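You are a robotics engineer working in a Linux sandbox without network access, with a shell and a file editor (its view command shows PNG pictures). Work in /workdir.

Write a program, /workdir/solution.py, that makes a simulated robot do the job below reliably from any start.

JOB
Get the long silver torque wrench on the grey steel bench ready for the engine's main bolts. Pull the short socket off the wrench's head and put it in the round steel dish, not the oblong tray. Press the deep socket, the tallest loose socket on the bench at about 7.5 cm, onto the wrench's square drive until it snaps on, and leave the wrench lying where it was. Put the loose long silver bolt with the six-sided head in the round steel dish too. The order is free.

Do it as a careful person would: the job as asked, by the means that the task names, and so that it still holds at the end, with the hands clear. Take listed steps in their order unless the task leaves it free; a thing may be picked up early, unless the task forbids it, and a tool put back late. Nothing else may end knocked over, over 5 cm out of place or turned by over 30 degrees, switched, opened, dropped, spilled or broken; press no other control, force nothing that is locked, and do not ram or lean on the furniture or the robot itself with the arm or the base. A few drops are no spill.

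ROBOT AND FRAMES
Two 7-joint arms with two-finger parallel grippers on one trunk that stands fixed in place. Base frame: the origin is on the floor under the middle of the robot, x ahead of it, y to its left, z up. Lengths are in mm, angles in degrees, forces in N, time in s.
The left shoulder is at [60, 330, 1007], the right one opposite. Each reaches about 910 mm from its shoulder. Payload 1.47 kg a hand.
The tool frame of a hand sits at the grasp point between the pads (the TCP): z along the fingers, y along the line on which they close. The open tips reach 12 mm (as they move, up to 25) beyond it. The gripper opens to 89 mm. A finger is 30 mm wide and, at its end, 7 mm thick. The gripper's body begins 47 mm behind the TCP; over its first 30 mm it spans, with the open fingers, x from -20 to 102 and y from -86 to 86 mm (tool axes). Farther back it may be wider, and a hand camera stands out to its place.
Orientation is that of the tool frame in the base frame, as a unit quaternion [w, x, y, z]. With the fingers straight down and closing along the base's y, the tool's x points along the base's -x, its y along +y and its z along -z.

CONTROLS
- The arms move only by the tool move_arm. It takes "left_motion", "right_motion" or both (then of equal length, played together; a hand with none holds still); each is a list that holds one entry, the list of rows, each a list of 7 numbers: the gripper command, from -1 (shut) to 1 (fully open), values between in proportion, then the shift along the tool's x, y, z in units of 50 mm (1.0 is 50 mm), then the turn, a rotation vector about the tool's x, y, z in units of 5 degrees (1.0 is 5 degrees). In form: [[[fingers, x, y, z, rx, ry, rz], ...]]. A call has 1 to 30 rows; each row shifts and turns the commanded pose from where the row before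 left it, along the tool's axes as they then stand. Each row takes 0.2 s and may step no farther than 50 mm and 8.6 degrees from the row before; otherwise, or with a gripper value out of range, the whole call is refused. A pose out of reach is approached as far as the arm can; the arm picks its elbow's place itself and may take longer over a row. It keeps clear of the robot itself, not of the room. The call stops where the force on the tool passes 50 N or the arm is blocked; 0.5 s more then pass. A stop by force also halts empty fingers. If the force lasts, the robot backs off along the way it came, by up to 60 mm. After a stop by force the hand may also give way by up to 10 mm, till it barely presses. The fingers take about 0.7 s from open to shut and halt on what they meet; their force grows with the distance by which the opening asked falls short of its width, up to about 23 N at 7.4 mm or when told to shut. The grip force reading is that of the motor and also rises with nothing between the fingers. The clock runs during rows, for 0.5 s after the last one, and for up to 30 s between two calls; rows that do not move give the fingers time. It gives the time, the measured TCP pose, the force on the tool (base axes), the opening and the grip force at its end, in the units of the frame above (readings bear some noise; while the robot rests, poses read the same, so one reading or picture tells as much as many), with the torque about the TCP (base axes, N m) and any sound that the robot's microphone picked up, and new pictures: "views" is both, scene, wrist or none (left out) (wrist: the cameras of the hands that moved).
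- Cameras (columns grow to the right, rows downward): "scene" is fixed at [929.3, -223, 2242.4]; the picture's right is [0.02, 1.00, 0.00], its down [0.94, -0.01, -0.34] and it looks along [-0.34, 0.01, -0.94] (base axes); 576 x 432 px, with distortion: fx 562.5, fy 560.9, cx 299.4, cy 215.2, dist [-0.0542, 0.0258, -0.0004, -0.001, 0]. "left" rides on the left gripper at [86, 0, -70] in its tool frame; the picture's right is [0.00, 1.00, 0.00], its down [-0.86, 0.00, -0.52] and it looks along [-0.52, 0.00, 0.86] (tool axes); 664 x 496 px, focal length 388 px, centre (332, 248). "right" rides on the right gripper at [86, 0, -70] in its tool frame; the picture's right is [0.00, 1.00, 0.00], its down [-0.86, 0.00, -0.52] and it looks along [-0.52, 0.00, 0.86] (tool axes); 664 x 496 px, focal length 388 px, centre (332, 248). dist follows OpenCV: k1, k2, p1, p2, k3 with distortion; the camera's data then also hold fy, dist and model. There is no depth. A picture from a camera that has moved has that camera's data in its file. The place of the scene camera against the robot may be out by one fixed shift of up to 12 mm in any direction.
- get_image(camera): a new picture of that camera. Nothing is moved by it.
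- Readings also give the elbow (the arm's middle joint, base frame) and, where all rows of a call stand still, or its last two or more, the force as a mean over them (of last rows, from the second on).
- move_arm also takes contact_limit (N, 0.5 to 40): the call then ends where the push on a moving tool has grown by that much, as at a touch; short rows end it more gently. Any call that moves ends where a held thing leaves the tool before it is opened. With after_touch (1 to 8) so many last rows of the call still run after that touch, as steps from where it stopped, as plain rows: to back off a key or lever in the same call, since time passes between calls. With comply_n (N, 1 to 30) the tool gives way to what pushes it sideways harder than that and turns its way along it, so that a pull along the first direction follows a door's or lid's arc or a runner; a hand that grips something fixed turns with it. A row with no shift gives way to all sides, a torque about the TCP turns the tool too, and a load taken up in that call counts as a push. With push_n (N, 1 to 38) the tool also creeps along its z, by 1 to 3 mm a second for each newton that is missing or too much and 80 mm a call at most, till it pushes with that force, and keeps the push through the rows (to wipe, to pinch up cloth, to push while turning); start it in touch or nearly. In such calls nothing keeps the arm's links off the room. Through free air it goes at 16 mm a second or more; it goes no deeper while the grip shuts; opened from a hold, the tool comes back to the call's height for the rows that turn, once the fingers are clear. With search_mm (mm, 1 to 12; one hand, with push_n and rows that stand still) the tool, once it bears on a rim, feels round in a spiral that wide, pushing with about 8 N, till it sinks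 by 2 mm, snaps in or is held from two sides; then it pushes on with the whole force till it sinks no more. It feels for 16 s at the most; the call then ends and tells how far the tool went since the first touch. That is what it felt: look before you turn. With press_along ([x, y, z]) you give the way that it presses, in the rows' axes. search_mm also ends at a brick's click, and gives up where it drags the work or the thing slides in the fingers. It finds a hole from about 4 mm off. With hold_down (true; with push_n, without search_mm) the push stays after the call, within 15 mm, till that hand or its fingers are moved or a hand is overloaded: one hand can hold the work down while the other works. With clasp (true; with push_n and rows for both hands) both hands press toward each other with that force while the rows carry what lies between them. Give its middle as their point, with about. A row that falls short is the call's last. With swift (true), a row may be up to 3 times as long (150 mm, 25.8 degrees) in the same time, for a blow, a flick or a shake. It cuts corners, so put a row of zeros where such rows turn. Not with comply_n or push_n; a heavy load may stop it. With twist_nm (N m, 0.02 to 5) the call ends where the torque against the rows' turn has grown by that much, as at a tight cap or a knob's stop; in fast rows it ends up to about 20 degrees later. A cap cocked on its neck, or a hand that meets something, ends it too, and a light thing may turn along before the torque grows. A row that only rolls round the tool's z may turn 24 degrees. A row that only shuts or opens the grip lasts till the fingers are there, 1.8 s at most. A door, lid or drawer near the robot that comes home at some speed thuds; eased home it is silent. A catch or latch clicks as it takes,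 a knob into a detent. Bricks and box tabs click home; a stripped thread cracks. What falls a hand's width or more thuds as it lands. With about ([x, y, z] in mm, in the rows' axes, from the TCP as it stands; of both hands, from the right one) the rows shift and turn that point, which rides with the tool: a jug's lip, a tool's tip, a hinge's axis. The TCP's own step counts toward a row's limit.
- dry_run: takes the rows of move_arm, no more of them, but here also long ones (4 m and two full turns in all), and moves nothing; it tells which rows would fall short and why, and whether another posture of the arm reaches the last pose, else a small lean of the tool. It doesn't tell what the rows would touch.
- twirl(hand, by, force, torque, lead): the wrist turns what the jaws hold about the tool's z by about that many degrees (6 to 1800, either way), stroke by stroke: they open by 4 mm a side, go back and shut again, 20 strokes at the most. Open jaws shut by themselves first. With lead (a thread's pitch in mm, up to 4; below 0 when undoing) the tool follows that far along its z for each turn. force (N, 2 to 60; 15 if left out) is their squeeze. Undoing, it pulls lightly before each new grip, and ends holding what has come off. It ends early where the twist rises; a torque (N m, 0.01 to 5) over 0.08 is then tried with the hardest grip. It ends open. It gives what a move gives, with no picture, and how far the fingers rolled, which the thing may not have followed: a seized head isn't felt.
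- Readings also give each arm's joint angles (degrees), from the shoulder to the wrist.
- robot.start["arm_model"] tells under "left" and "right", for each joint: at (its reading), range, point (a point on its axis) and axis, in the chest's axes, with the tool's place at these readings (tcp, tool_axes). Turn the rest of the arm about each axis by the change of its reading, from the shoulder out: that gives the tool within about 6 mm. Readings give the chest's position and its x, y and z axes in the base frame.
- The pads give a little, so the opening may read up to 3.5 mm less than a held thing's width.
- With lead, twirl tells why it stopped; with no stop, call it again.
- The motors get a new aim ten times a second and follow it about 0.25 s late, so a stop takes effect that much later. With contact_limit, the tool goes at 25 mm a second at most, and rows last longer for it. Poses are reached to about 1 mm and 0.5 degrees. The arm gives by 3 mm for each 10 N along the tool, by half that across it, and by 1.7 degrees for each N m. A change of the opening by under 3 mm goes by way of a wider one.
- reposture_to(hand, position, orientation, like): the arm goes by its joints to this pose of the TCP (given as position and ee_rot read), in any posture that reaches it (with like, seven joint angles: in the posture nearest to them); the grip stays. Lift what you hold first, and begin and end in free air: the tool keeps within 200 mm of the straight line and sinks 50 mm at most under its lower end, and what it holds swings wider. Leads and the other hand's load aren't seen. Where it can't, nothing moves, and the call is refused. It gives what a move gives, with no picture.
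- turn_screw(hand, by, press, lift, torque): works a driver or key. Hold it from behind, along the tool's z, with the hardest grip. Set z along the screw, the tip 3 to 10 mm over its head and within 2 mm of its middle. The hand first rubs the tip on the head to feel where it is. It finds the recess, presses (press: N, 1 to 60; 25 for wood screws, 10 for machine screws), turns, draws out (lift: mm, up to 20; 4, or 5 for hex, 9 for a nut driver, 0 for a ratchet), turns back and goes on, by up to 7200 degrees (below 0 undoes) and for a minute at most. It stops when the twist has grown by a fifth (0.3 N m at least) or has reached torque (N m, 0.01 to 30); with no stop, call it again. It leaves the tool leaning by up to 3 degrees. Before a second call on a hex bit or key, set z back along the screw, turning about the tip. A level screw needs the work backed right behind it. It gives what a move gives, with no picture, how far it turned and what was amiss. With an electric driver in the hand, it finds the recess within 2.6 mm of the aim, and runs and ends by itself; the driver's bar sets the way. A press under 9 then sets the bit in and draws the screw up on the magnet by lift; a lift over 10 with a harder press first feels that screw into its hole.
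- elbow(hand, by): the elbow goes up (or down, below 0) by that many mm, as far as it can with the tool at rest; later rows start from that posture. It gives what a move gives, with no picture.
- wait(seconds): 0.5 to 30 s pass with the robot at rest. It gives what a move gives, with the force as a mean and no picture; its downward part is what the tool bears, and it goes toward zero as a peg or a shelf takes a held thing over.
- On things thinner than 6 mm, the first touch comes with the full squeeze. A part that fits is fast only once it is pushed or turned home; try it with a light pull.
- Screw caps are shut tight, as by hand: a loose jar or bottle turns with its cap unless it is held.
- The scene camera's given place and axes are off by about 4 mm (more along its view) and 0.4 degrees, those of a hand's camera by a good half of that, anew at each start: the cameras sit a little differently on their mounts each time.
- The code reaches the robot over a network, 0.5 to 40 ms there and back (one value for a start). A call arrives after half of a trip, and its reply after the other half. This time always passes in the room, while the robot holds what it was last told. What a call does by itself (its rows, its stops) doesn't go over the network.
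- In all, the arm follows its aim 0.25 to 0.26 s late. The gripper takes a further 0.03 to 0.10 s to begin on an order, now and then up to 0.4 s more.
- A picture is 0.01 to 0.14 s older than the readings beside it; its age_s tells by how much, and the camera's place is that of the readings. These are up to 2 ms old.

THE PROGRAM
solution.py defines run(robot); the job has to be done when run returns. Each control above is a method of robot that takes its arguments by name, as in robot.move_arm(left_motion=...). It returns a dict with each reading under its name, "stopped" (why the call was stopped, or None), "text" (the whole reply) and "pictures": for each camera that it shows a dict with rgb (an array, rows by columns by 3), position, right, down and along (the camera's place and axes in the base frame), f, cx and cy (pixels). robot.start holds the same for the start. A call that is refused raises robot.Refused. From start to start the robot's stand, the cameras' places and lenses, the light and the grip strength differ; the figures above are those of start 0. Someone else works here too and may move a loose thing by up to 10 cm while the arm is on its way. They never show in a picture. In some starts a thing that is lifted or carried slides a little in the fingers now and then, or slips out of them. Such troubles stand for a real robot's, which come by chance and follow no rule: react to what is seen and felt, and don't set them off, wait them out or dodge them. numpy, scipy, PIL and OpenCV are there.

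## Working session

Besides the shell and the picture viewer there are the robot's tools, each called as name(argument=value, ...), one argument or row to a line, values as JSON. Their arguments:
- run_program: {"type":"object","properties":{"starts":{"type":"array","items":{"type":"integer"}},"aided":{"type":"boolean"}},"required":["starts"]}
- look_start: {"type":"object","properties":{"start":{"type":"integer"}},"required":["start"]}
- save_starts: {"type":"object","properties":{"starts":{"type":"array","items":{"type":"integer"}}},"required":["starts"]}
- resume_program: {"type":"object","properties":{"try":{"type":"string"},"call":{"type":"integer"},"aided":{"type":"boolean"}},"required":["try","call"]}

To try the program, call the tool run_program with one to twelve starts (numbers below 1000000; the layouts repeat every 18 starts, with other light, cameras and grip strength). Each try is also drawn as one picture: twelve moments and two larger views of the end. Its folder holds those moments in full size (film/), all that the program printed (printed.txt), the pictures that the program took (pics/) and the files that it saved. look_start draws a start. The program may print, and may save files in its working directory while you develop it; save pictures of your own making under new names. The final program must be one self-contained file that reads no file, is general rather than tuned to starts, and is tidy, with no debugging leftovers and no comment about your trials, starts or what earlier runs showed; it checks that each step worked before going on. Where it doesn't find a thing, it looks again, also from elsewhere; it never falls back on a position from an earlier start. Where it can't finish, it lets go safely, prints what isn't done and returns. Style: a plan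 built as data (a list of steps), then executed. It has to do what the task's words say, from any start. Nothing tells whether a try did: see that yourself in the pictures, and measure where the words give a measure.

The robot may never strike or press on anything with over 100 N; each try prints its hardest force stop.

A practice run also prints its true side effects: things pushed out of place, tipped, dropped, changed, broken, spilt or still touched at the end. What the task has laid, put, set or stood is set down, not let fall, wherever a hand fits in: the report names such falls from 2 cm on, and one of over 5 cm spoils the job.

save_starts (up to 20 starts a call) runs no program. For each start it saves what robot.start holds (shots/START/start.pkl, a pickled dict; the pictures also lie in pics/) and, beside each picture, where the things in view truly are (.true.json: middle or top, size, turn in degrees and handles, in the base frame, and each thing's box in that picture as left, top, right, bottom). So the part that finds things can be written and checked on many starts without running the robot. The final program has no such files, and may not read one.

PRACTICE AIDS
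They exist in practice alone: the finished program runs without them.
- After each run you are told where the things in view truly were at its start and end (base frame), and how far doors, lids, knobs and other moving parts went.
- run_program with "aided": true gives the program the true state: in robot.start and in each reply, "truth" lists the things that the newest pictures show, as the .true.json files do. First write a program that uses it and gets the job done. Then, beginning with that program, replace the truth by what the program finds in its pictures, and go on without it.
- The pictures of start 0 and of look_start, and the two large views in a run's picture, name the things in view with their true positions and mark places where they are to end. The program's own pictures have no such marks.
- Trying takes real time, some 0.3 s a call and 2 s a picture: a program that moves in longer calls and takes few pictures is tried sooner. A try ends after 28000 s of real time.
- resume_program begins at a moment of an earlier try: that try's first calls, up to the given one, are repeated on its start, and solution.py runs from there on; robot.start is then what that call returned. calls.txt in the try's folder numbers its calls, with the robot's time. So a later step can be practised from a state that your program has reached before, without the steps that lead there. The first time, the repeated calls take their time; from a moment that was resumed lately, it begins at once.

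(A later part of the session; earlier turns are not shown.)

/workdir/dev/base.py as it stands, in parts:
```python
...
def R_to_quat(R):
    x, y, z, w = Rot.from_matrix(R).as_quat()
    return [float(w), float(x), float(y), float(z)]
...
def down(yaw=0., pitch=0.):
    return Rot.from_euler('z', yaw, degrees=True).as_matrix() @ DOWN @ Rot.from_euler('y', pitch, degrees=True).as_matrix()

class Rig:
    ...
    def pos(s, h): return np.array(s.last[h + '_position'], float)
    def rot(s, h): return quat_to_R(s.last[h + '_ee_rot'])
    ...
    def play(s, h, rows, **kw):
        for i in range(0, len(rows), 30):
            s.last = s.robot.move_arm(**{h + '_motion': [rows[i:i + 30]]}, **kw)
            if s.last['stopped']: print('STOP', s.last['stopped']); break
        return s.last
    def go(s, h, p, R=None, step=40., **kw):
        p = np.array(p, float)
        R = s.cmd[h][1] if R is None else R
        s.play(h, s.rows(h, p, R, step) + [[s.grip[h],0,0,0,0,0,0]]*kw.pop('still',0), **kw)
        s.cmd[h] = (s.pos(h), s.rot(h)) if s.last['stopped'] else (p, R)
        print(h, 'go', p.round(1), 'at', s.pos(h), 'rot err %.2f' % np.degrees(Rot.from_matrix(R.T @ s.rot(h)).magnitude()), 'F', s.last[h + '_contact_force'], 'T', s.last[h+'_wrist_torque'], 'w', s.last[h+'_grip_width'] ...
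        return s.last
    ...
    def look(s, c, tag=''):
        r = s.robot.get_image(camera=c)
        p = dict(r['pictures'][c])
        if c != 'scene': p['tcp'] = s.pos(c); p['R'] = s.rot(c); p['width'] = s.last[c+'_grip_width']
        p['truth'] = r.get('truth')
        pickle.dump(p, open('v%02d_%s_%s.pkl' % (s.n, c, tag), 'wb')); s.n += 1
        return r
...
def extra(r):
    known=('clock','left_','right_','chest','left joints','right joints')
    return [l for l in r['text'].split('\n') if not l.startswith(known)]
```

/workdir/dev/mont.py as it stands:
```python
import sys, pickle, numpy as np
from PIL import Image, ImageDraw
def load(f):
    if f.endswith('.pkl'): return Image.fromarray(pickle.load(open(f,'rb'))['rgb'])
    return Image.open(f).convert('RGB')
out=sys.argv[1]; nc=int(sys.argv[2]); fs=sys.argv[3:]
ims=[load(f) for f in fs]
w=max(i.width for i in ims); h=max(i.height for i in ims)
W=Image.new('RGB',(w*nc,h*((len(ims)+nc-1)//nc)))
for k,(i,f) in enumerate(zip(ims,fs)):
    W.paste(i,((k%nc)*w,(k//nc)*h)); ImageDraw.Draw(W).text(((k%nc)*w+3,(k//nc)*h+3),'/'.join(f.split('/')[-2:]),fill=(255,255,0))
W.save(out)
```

```bash
cd /workdir; d=$(ls -d runs/*|tail -1); cat $d/printed.txt | grep -v -E "^(chest|left_|right_(ee|grip|cont|wrist|el|jo))" | cut -c1-200 | head -70;  python3 dev/mont.py /tmp/b.png 3 $d/v0[0-2]*.pkl $d/v0[7-9]*.pkl $d/v1*.pkl
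```

```text
right go [ 560. -350. 1050.] at [ 560.7 -349.3 1049.7] rot err 0.26 F [-1.3, 0.3, 0.0] T [-0.01, 0.03, 0.04] w 88.8 [-2.8, 4.3, 0.5, 98.2, 0.1, 77.6, 87.7] t 7.1 []
right grip 0.1 14.4 F [0.5, 0.7, -0.1] T [0.01, 0.0, 0.03] [ 560.7 -349.2 1049.9]
right go [ 660. -330.  870.] at [ 660.8 -328.4  867.2] rot err 0.26 F [-0.5, 0.0, 0.3] T [-0.02, 0.03, -0.01] w 0.1 [-0.5, 30.6, 0.7, 91.8, -0.3, 57.7, 90.3] t 10.6 []
[-10.4, 49.5, 68.6, 92.6, -80.0, 35.6, 46.1]
left go [ 656.9 -197.2  915.3] at [ 658.9 -195.2  914.6] rot err 0.23 F [-0.5, -0.3, 0.1] T [0.0, 0.01, -0.01] w 48.4 [4.5, 63.6, 59.6, 73.0, -82.9, 34.1, 41.6] t 18.7 []
STOP stopped in row 1 (right hand): the force on the tool changed by as much as was asked; the commanded pose now lies on the row's line, as far along as the tool got
right go [ 660. -330.  840.] at [ 660.3 -328.3  850.1] rot err 0.11 F [0.5, 0.2, -0.3] T [0.01, -0.05, 0.01] w 0.1 [-0.3, 31.8, 0.6, 92.9, -0.2, 55.4, 90.3] t 20.4 ["stopped in row 1 (right hand): the
left go [ 656.9 -197.2  855.3] at [ 658.4 -193.7  855.4] rot err 0.22 F [0.0, -0.1, -0.4] T [0.02, -0.02, -0.01] w 48.4 [6.5, 67.4, 54.1, 72.3, -87.8, 28.7, 46.4] t 24.5 []
left grip 25.6 23.0 F [-1.0, -2.8, 0.2] T [-0.04, -0.02, -0.06] [ 657.5 -195.2  855.6]
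left go [ 656.9 -197.2  860.3] at [ 659.1 -195.   855.6] rot err 0.32 F [0.3, -0.9, -9.8] T [-0.06, 0.01, -0.25] w 25.6 [6.6, 67.6, 54.2, 72.0, -87.3, 28.6, 45.6] t 27.2 []
   mean [-0.11, -1.92, -7.71] right F [-8.3, 0.6, 26.7] [ 663.5 -328.3  849.9]
left go [ 656.9 -197.2  865.3] at [ 659.5 -195.   855.7] rot err 0.38 F [3.2, -2.9, -14.9] T [-0.11, 0.02, -0.23] w 25.6 [6.7, 67.6, 54.3, 71.8, -86.8, 28.9, 45.2] t 28.7 []
   mean [2.11, -2.73, -16.52] right F [-7.3, 0.8, 26.7] [ 663.8 -328.3  850. ]
left go [ 656.9 -197.2  870.3] at [ 659.8 -194.6  855.9] rot err 0.52 F [3.3, -4.9, -20.2] T [-0.08, 0.07, -0.13] w 25.6 [6.7, 67.5, 54.3, 71.8, -86.4, 29.4, 44.8] t 30.2 []
   mean [3.26, -4.72, -20.11] right F [-9.0, 0.0, 26.1] [ 664.1 -327.6  850.1]
left go [ 656.9 -197.2  873.3] at [ 659.5 -194.3  872.9] rot err 0.28 F [-1.1, -1.4, -0.1] T [0.0, 0.0, 0.01] w 25.6 [6.2, 66.0, 55.0, 72.5, -85.9, 29.7, 45.0] t 31.7 ['heard: pop']
   mean [-0.11, 0.16, -0.62] right F [-8.7, 1.0, 28.5] [ 664.3 -327.6  850. ]
    torque wrench [664.0, -352.0, 818.0] -91.0 0
    spare main bolt [569.0, 262.0, 808.0] 0.0 86
    socket [665.0, -199.0, 861.0] -90.0 0
    deep socket [570.0, -280.0, 837.0] -90.0 0
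left go [ 656.9 -197.2  885.3] at [ 659.1 -195.3  884.3] rot err 0.28 F [0.1, 0.8, -0.1] T [-0.03, -0.02, -0.01] w 25.6 [6.0, 65.1, 55.7, 72.6, -84.6, 30.6, 44.0] t 32.5 []
left go [616.9 -77.2 885.3] at [617.2 -75.6 884.1] rot err 0.16 F [-0.5, -0.5, -1.0] T [-0.02, 0.01, -0.02] w 25.6 [-16.2, 50.3, 57.6, 101.9, -93.2, 20.6, 56.1] t 33.9 []
left go [616.9 -77.2 840.3] at [618.5 -74.9 838.1] rot err 0.28 F [0.8, -0.2, -0.9] T [0.01, 0.02, 0.02] w 25.6 [-13.1, 54.4, 53.0, 99.7, -103.0, 18.6, 63.8] t 34.8 []
STOP stopped in row 1 (left hand): the force on the tool changed by as much as was asked; the commanded pose now lies on the row's line, as far along as the tool got
left go [616.9 -77.2 820.3] at [618.8 -74.7 831.6] rot err 0.30 F [1.0, 0.7, -0.3] T [-0.04, -0.03, -0.02] w 25.6 [-12.7, 55.1, 52.4, 99.3, -104.6, 18.4, 65.1] t 36.1 ["stopped in row 1 (left hand): t
left grip 49.0 0.1 F [-0.2, -0.2, -1.2] T [0.01, -0.01, 0.0] [617.9 -75.2 830.8]
left go [616.9 -77.2 915.3] at [615.5 -77.9 915.5] rot err 0.06 F [0.3, -0.5, -0.2] T [0.03, 0.03, 0.03] w 49.0 [-16.9, 46.3, 59.0, 102.7, -86.0, 20.8, 51.7] t 38.1 []
    torque wrench [664.0, -352.0, 818.0] -91.0 0
    spare main bolt [569.0, 262.0, 808.0] 0.0 86
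    socket [624.0, -79.0, 820.0] -90.0 0
    deep socket [570.0, -280.0, 837.0] -90.0 0
left go [ 450.  250. 1050.] at [ 449.6  248.9 1051.8] rot err 0.20 F [0.2, -0.3, 0.5] T [0.0, 0.01, -0.01] w 49.0 [-97.8, 51.5, 130.1, 130.0, -43.4, 76.0, 27.1] t 41.0 []
right go [ 660. -350.  990.] at [ 658.4 -350.4  967.6] rot err 1.09 F [-0.1, 0.0, -0.3] T [-0.01, 0.0, 0.04] w 0.1 [-1.5, 25.5, -0.6, 82.8, 0.4, 71.8, 87.5] t 42.3 []
right grip 88.8 0.0 F [-0.1, -1.3, -0.1] T [0.01, 0.02, 0.01] [ 658.8 -350.2  968.5]
right go [ 622.7 -200.   932.6] at [ 622.9 -200.8  934.4] rot err 0.16 F [-0.6, 0.4, 0.1] T [-0.01, 0.04, -0.01] w 88.8 [4.5, 7.2, 8.5, 126.0, -25.9, 18.0, 35.4] t 47.9 []
    torque wrench [664.0, -352.0, 818.0] -91.0 0
    spare main bolt [569.0, 262.0, 808.0] 0.0 86
    deep socket [570.0, -280.0, 837.0] -90.0 0
    socket [624.0, -79.0, 820.0] -90.0 0
right go [ 570. -280.  920.] at [ 570.9 -279.2  921.4] rot err 0.46 F [-0.5, 0.3, -0.1] T [0.02, -0.01, 0.01] w 48.9 [-3.7, 10.9, 10.0, 111.5, -2.2, 57.8, 7.7] t 49.6 []
right go [ 570. -280.  860.] at [ 568.9 -281.2  859.2] rot err 0.23 F [-0.2, 0.4, -0.4] T [-0.03, -0.02, -0.01] w 48.9 [-3.5, 15.3, 9.5, 116.6, -3.4, 48.1, 7.9] t 52.5 []
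right grip 25.2 23.1 F [-0.4, 1.3, -0.7] T [0.04, 0.03, 0.03] [ 568.7 -281.   859.2]
right go [ 570. -280.  910.] at [ 569.9 -281.5  908.1] rot err 0.23 F [0.0, 0.0, -0.7] T [0.0, -0.02, 0.03] w 25.2 [-3.7, 11.4, 9.7, 113.1, -2.3, 55.5, 7.1] t 55.1 []
right go [ 664. -199.  910.] at [ 662.8 -200.1  908.4] rot err 0.23 F [-0.5, -0.6, -0.9] T [-0.01, 0.01, -0.01] w 25.2 [4.1, 31.7, 10.6, 83.8, -6.2, 64.9, 15.8] t 57.9 []
    torque wrench [664.0, -352.0, 818.0] -91.0 0
    spare main bolt [569.0, 262.0, 808.0] 0.0 86
    deep socket [664.0, -200.0, 886.0] -90.0 0
    socket [624.0, -79.0, 820.0] -90.0 0
right go [ 664. -199.  902.] at [ 662.3 -199.8  900.7] rot err 0.23 F [0.0, 0.1, -0.9] T [-0.01, -0.02, 0.02] w 25.2 [4.2, 31.9, 10.6, 84.7, -6.3, 63.8, 15.9] t 59.0 []
STOP stopped in row 1 (right hand): the force on the tool changed by as much as was asked; the commanded pose now lies on the row's line, as far along as the tool got
right go [ 664. -199.  870.] at [ 662.4 -199.3  896. ] rot err 0.23 F [-0.3, 0.9, 0.9] T [0.0, -0.01, 0.03] w 25.2 [4.2, 32.2, 10.5, 85.1, -6.3, 63.1, 15.9] t 60.2 ["stopped in row 1 (right hand): the
    torque wrench [664.0, -352.0, 818.0] -91.0 0
    spare main bolt [569.0, 262.0, 808.0] 0.0 86
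    deep socket [664.0, -199.0, 874.0] -90.0 0
    socket [624.0, -79.0, 820.0] -90.0 0
clock: 65.2
right_position: [665.4, -198.6, 883.8]
right_mean force: [-2.63, -1.26, 6.84]
right joints allow a turn about the tool's z of: [170.0, -210.0]
the right tool went since the first touch: [3.0, 0.7, -12.4]
heard: snap
stopped in row 6 (right hand): it sank and bears again, or is held from two sides; the commanded pose is now the measured one
    torque wrench [665.0, -352.0, 818.0] -91.0 0
    spare main bolt [569.0, 262.0, 808.0] 0.0 86
    deep socket [667.0, -199.0, 862.0] -90.0 0
    socket [624.0, -79.0, 820.0] -90.0 0
right go [ 665.4 -198.6  883.8] at [ 665.4 -198.6  883.8] rot err 0.00 F [0.3, 0.0, 0.4] T [0.02, -0.03, 0.01] w 25.2 [4.5, 33.4, 10.2, 85.2, -6.4, 61.6, 16.1] t 66.6 []
right go [ 665.4 -198.6  886.8] at [ 665.1 -198.6  883.9] rot err 0.11 F [-0.1, 1.2, -7.5] T [0.01, 0.0, 0.04] w 25.2 [4.5, 33.4, 10.2, 85.1, -6.4, 61.8, 16.1] t 67.9 []
right go [ 665.4 -198.6  889.8] at [ 665.6 -199.3  886.5] rot err 0.36 F [0.2, -0.7, -9.9] T [0.16, -0.02, -0.02] w 25.2 [4.3, 33.2, 10.3, 85.0, -6.0, 62.0, 15.8] t 69.2 []
```

```bash
cd /workdir; sed -n 36,50p runs/008_start0/calls.txt; cat dev/base.py > solution.py; cat >> solution.py <<'EOF'

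def show(r, names=('torque wrench','deep socket')):
    for t in r['truth']:
        if t['name'] in names and t['centre'][0]<800: print('   ', t['name'], t['centre'], t['yaw'], t['tilt'])
def sync(g,h):
    g.play(h, [[g.grip[h],0,0,0,0,0,0]]*2)
    g.cmd[h]=(g.pos(h), g.rot(h))
def run(robot):
    g = Rig(robot); g.grip['right']=-1
    sync(g,'right')
    R = down(180+45)
    g.go('right', [664,-199,910], R, step=15, still=2)
    sync(g,'right'); show(g.look('right','over'))
    g.go('right', [664,-199,902], R, step=15, still=2)
    g.go('right', [664,-199,870], R, contact_limit=4)
    show(g.look('right','touch'))
    g.last = robot.move_arm(right_motion=[[[-1,0,0,0,0,0,0]]*6], push_n=25, search_mm=4); print(g.pos('right'), extra(g.last))
    show(g.look('right','pressed'))
    g.cmd['right']=(g.pos('right'), g.rot('right'))
    p=g.pos('right')
    for z in (0,3,6): g.go('right', p+[0,0,z], still=3)
EOF
```

```text
36 49.6 s get_image
37 50.6 s move_arm
38 52.5 s move_arm
39 53.4 s move_arm
40 53.4 s get_image
41 55.1 s move_arm
42 57.9 s move_arm
43 57.9 s get_image
44 59.0 s move_arm
45 60.2 s move_arm
46 60.2 s get_image
47 65.2 s move_arm
48 65.2 s get_image
49 66.6 s move_arm
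50 67.9 s move_arm
```

resume_program(
  try="008_start0",
  call=42,
  aided=true,
)

```text
start 0: the program ran to its end; ended at 72 s after 12 calls; force stops 0; side effects: deep socket is still touched; picture: runs/009_start0/film.png
truly, at the start (base frame, mm): torque wrench middle [660.0, -353.0, 818.0], turned -90.0 degrees; spare main bolt middle [569.0, 262.0, 808.0], turned 0.0 degrees; steel parts dish middle [559.0, -415.0, 821.0], turned -90.0 degrees; socket middle [660.0, -200.0, 845.0], turned -90.0 degrees; deep socket middle [570.0, -280.0, 837.0], turned -90.0 degrees
truly, at the end (base frame, mm): torque wrench middle [664.0, -352.0, 820.0], turned -91.0 degrees; spare main bolt middle [569.0, 262.0, 808.0], turned 0.0 degrees; steel parts dish middle [559.0, -415.0, 821.0], turned -90.0 degrees; deep socket middle [666.0, -199.0, 865.0], turned -46.0 degrees; socket middle [625.0, -81.0, 820.0], turned -91.0 degrees; new valve lifter middle [935.0, -250.0, 824.0], turned -90.0 degrees; fastener drawer middle [691.0, -395.0, 682.0], slid to 0.0 (shut 0.0, open 360.0); moly paste tin middle [960.0, -180.0, 814.0], turned -90.0 degrees; main bearing shell middle [937.0, -30.0, 810.0], turned 0.0 degrees; socket middle [945.0, -370.0, 820.0], turned -90.0 degrees; paste brush middle [820.0, 112.0, 805.0], turned -85.0 degrees; socket middle [945.0, -420.0, 820.0], turned -90.0 degrees; main bearing shell middle [936.0, 64.0, 810.0], turned 15.0 degrees; torque setting grip middle [662.0, -590.0, 815.0], turned to 200.2 degrees (shut 0.0, open 300.0); bolt tray middle [1060.0, -310.0, 812.0], turned -88.0 degrees; gasket drawer middle [691.0, 175.0, 682.0], slid to 0.0 (shut 0.0, open 360.0)
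truly, parts that move: torque setting grip turns from 0 (shut) to 300 (open) degrees: 200 at the start, 200 to 200.2 on the way, 200.2 at the end; fastener drawer slides from 0 (shut) to 360 (open) mm: 0 at the start, 0 to 0 on the way, 0 at the end; gasket drawer slides from 0 (shut) to 360 (open) mm: 0 at the start, 0 to 0 on the way, 0 at the end
right go [ 664. -199.  910.] at [ 664.  -199.8  910.6] rot err 0.45 F [0.7, 0.6, -1.2] T [-0.02, 0.03, 0.02] w 25.2 [-2.7, 33.0, 20.0, 82.8, -11.8, 66.2, -25.6] t 60.7 []
    torque wrench [664.0, -352.0, 818.0] -90.0 0
    deep socket [665.0, -199.0, 888.0] -46.0 0
right go [ 664. -199.  902.] at [ 664.  -198.5  902.2] rot err 0.12 F [0.3, 0.3, -1.2] T [0.04, -0.02, -0.01] w 25.2 [-2.7, 33.4, 20.0, 83.6, -12.0, 65.0, -25.7] t 62.8 []
STOP stopped in row 1 (right hand): the force on the tool changed by as much as was asked; the commanded pose now lies on the row's line, as far along as the tool got
right go [ 664. -199.  870.] at [ 664.5 -198.5  885.6] rot err 0.12 F [0.3, 0.1, -1.0] T [-0.02, -0.02, 0.02] w 25.2 [-2.5, 34.5, 19.6, 84.6, -12.4, 63.0, -25.5] t 64.3 ["stopped in row 1 (right hand): the force on the tool changed by as much as was asked; the commanded pose now lies on the row's line, as far along as the tool got"]
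    torque wrench [664.0, -352.0, 818.0] -90.0 0
    deep socket [665.0, -198.0, 863.0] -45.0 1
[ 664.7 -199.2  884.5] ['the right tool went since the first touch: [0.2, -1.0, -1.0]', 'heard: snap', 'stopped in row 6 (right hand): it sank and bears again, or is held from two sides; the commanded pose is now the measured one']
    torque wrench [664.0, -352.0, 818.0] -90.0 0
    deep socket [665.0, -199.0, 862.0] -45.0 0
right go [ 664.7 -199.2  884.5] at [ 664.7 -199.2  884.5] rot err 0.00 F [-0.7, -0.1, -0.3] T [0.05, 0.0, 0.03] w 25.2 [-2.6, 34.4, 19.5, 85.0, -12.2, 62.5, -25.6] t 69.0 []
right go [ 664.7 -199.2  887.5] at [ 665.4 -199.4  884.4] rot err 0.11 F [-1.4, 0.7, -8.4] T [0.0, 0.04, -0.05] w 25.2 [-2.5, 34.6, 19.5, 84.6, -12.1, 62.9, -25.6] t 70.3 []
right go [ 664.7 -199.2  890.5] at [ 665.3 -199.8  887.2] rot err 0.26 F [-0.4, -1.7, -9.1] T [0.19, 0.02, -0.03] w 25.2 [-2.8, 34.3, 19.6, 84.6, -11.8, 62.9, -25.9] t 71.6 []
```

```bash
cd /workdir; d=$(ls -d runs/*|tail -1); cat $d/printed.txt | cut -c1-220; python3 dev/mont.py /tmp/b.png 3 runs/008_start0/v0[0-2]*.pkl runs/008_start0/v0[7-9]*.pkl runs/008_start0/v10*.pkl $d/v0[12]*.pkl
```

```text
right go [ 664. -199.  910.] at [ 664.  -199.8  910.6] rot err 0.45 F [0.7, 0.6, -1.2] T [-0.02, 0.03, 0.02] w 25.2 [-2.7, 33.0, 20.0, 82.8, -11.8, 66.2, -25.6] t 60.7 []
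    torque wrench [664.0, -352.0, 818.0] -90.0 0
    deep socket [665.0, -199.0, 888.0] -46.0 0
right go [ 664. -199.  902.] at [ 664.  -198.5  902.2] rot err 0.12 F [0.3, 0.3, -1.2] T [0.04, -0.02, -0.01] w 25.2 [-2.7, 33.4, 20.0, 83.6, -12.0, 65.0, -25.7] t 62.8 []
STOP stopped in row 1 (right hand): the force on the tool changed by as much as was asked; the commanded pose now lies on the row's line, as far along as the tool got
right go [ 664. -199.  870.] at [ 664.5 -198.5  885.6] rot err 0.12 F [0.3, 0.1, -1.0] T [-0.02, -0.02, 0.02] w 25.2 [-2.5, 34.5, 19.6, 84.6, -12.4, 63.0, -25.5] t 64.3 ["stopped in row 1 (right hand): the force on the t
    torque wrench [664.0, -352.0, 818.0] -90.0 0
    deep socket [665.0, -198.0, 863.0] -45.0 1
[ 664.7 -199.2  884.5] ['the right tool went since the first touch: [0.2, -1.0, -1.0]', 'heard: snap', 'stopped in row 6 (right hand): it sank and bears again, or is held from two sides; the commanded pose is now the mea
    torque wrench [664.0, -352.0, 818.0] -90.0 0
    deep socket [665.0, -199.0, 862.0] -45.0 0
right go [ 664.7 -199.2  884.5] at [ 664.7 -199.2  884.5] rot err 0.00 F [-0.7, -0.1, -0.3] T [0.05, 0.0, 0.03] w 25.2 [-2.6, 34.4, 19.5, 85.0, -12.2, 62.5, -25.6] t 69.0 []
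right go [ 664.7 -199.2  887.5] at [ 665.4 -199.4  884.4] rot err 0.11 F [-1.4, 0.7, -8.4] T [0.0, 0.04, -0.05] w 25.2 [-2.5, 34.6, 19.5, 84.6, -12.1, 62.9, -25.6] t 70.3 []
right go [ 664.7 -199.2  890.5] at [ 665.3 -199.8  887.2] rot err 0.26 F [-0.4, -1.7, -9.1] T [0.19, 0.02, -0.03] w 25.2 [-2.8, 34.3, 19.6, 84.6, -11.8, 62.9, -25.9] t 71.6 []
```

View /tmp/b.png

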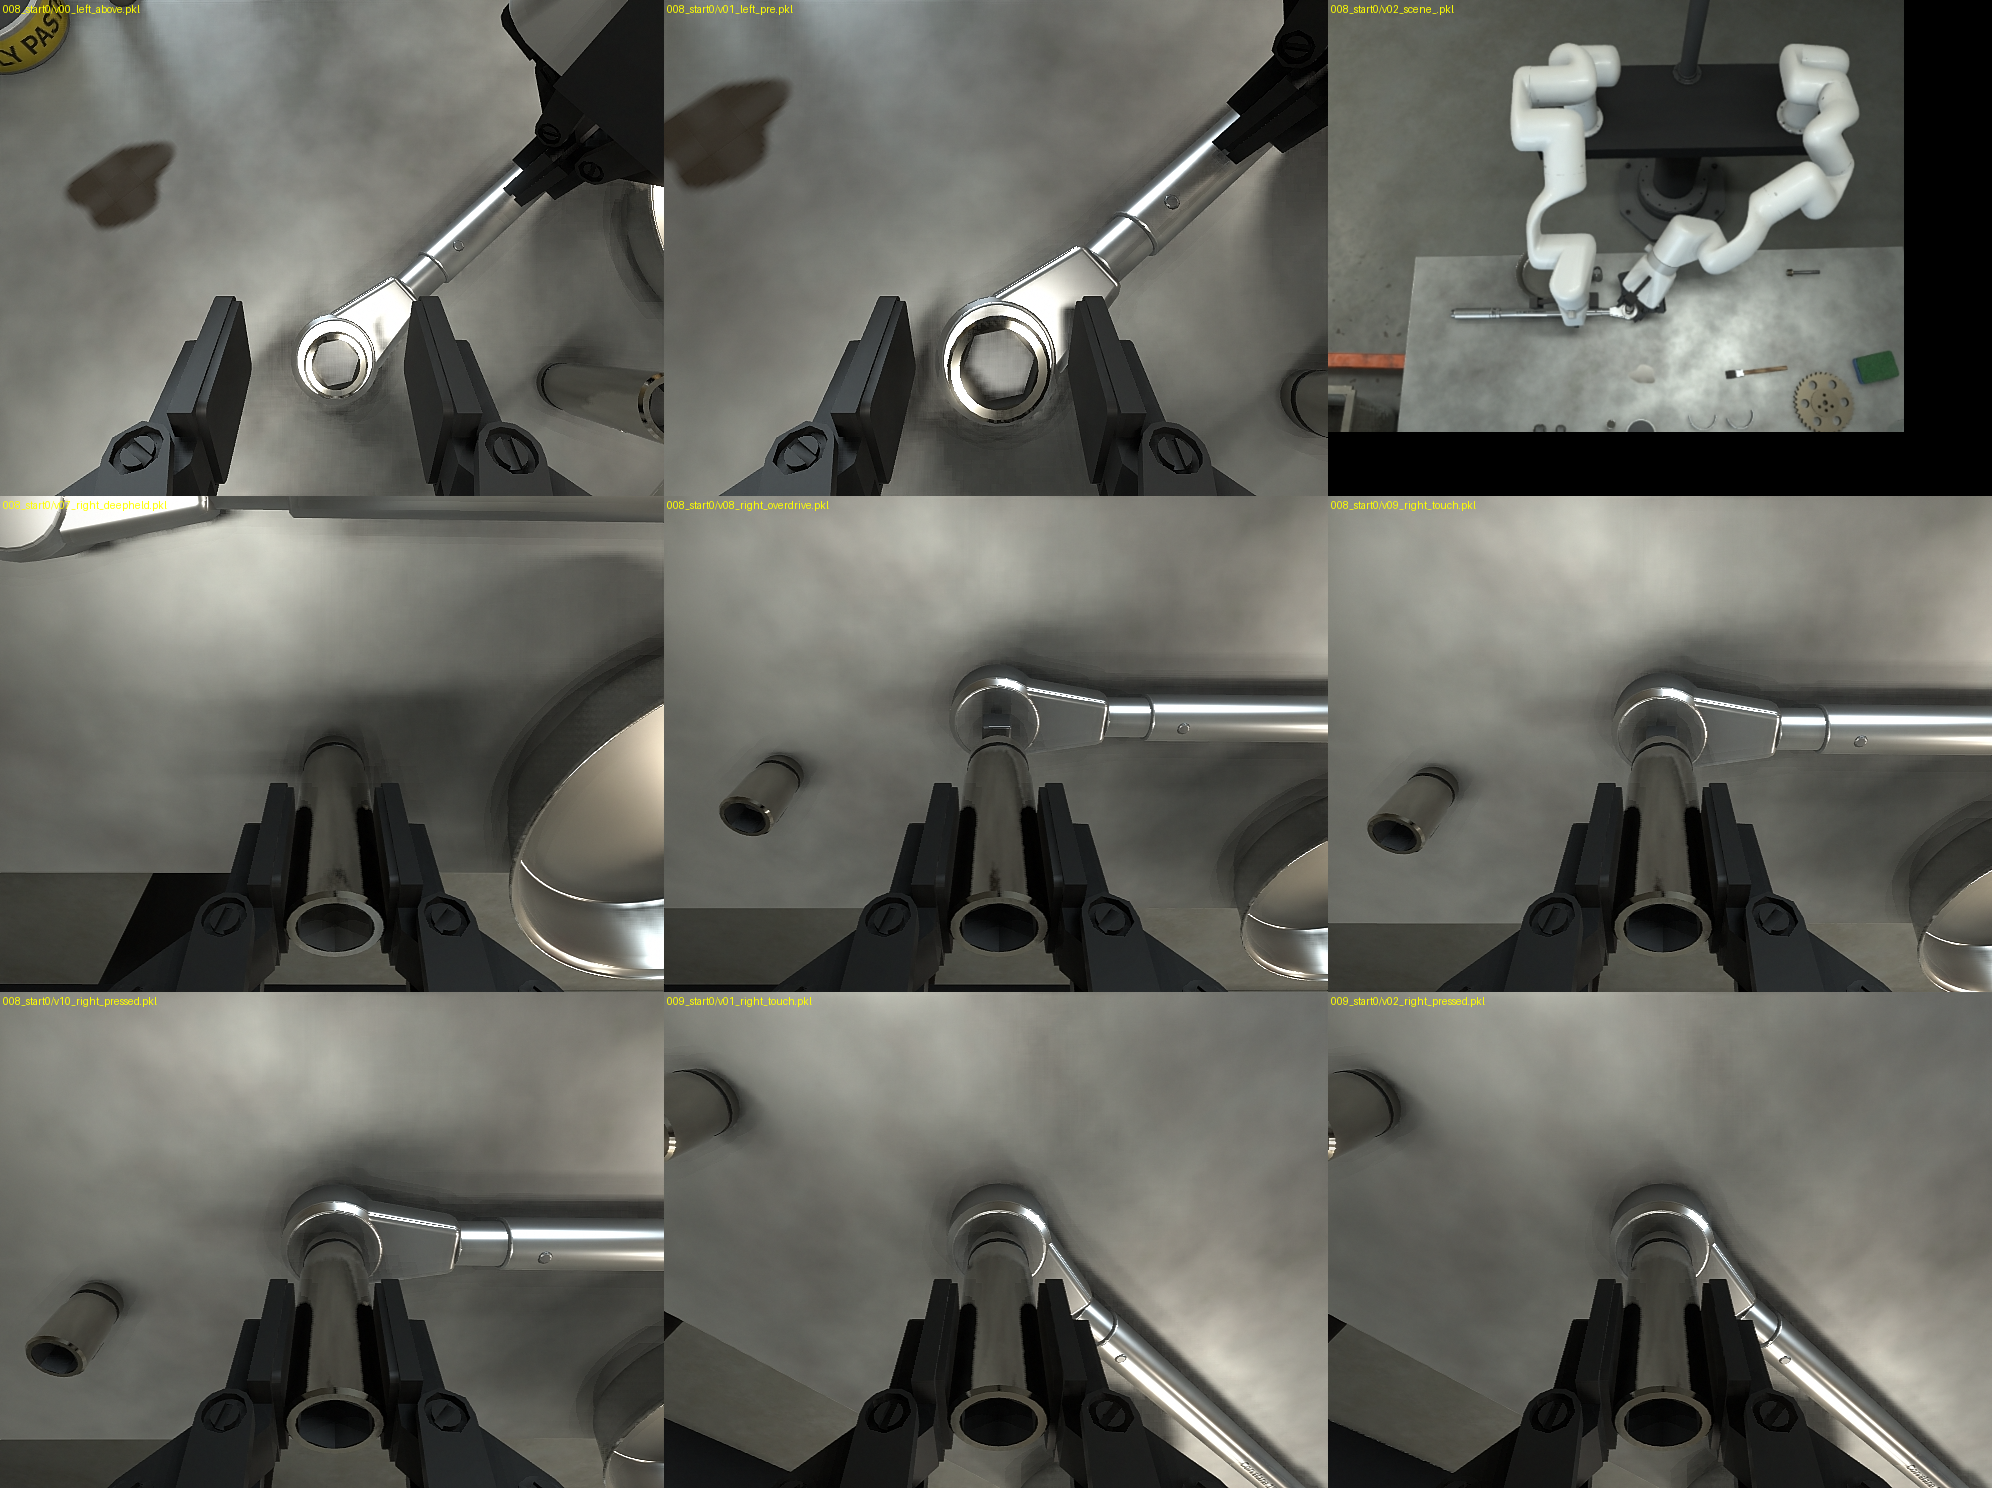

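```bash
cd /workdir; cat dev/base.py > solution.py; cat >> solution.py <<'EOF'

def sync(g,h):
    g.cmd[h]=(g.pos(h), g.rot(h))
def over(p, R):
    return np.array(p,float) - R@[86,0,-70]
K={}
def look(g,h,tag):
    r=g.look(h,tag)
    for t in r['truth']:
        n=t['name']
        if n in ('torque wrench','socket','deep socket','spare main bolt','steel parts dish') and t['centre'][0]<800:
            if n in K and np.linalg.norm(np.array(t['centre'])-K[n])>3: print('MOVED',tag,n,K[n],t['centre'],t['yaw'],t['tilt'])
            K[n]=np.array(t['centre'])
def run(robot):
    g = Rig(robot)
    R = down(180,31.2)
    for h,s in (('right',-1),('left',1)):
        g.last = robot.reposture_to(hand=h, position=list(map(float,over([560,330*s,1220],R))), orientation=R_to_quat(R), like=[0,0,0,110,0,40,0]); sync(g,h)
    for h,s in (('right',-1),('left',1)):
        for x,y in ((560,440),(580,290),(560,140)):
            g.go(h, over([x,y*s,1220],R), R); look(g,h,'survey')
        g.go(h, over([500,400*s,1220],R), R)
    for n,h,yaw,top in (('socket','right',180,865),('deep socket','right',180,875),('steel parts dish','right',180,900),('spare main bolt','left',90,830)):
        c=K[n]
        g.grip[h]=1
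        g.go(h, over([c[0]-50,c[1]-40,1070],R), R); look(g,h,n.split()[-1]+'A')
        g.go(h, over([c[0]-30,c[1]+40,1070],R), R); look(g,h,n.split()[-1]+'B')
        c=K[n]; g.grip[h]=0.1
        g.go(h, [c[0],c[1],top+45], down(yaw)); look(g,h,n.split()[-1]+'C')
        g.go(h, [c[0],c[1],980], down(yaw))
    print({k:v.tolist() for k,v in K.items()})
EOF
```

```text
(no output)
```

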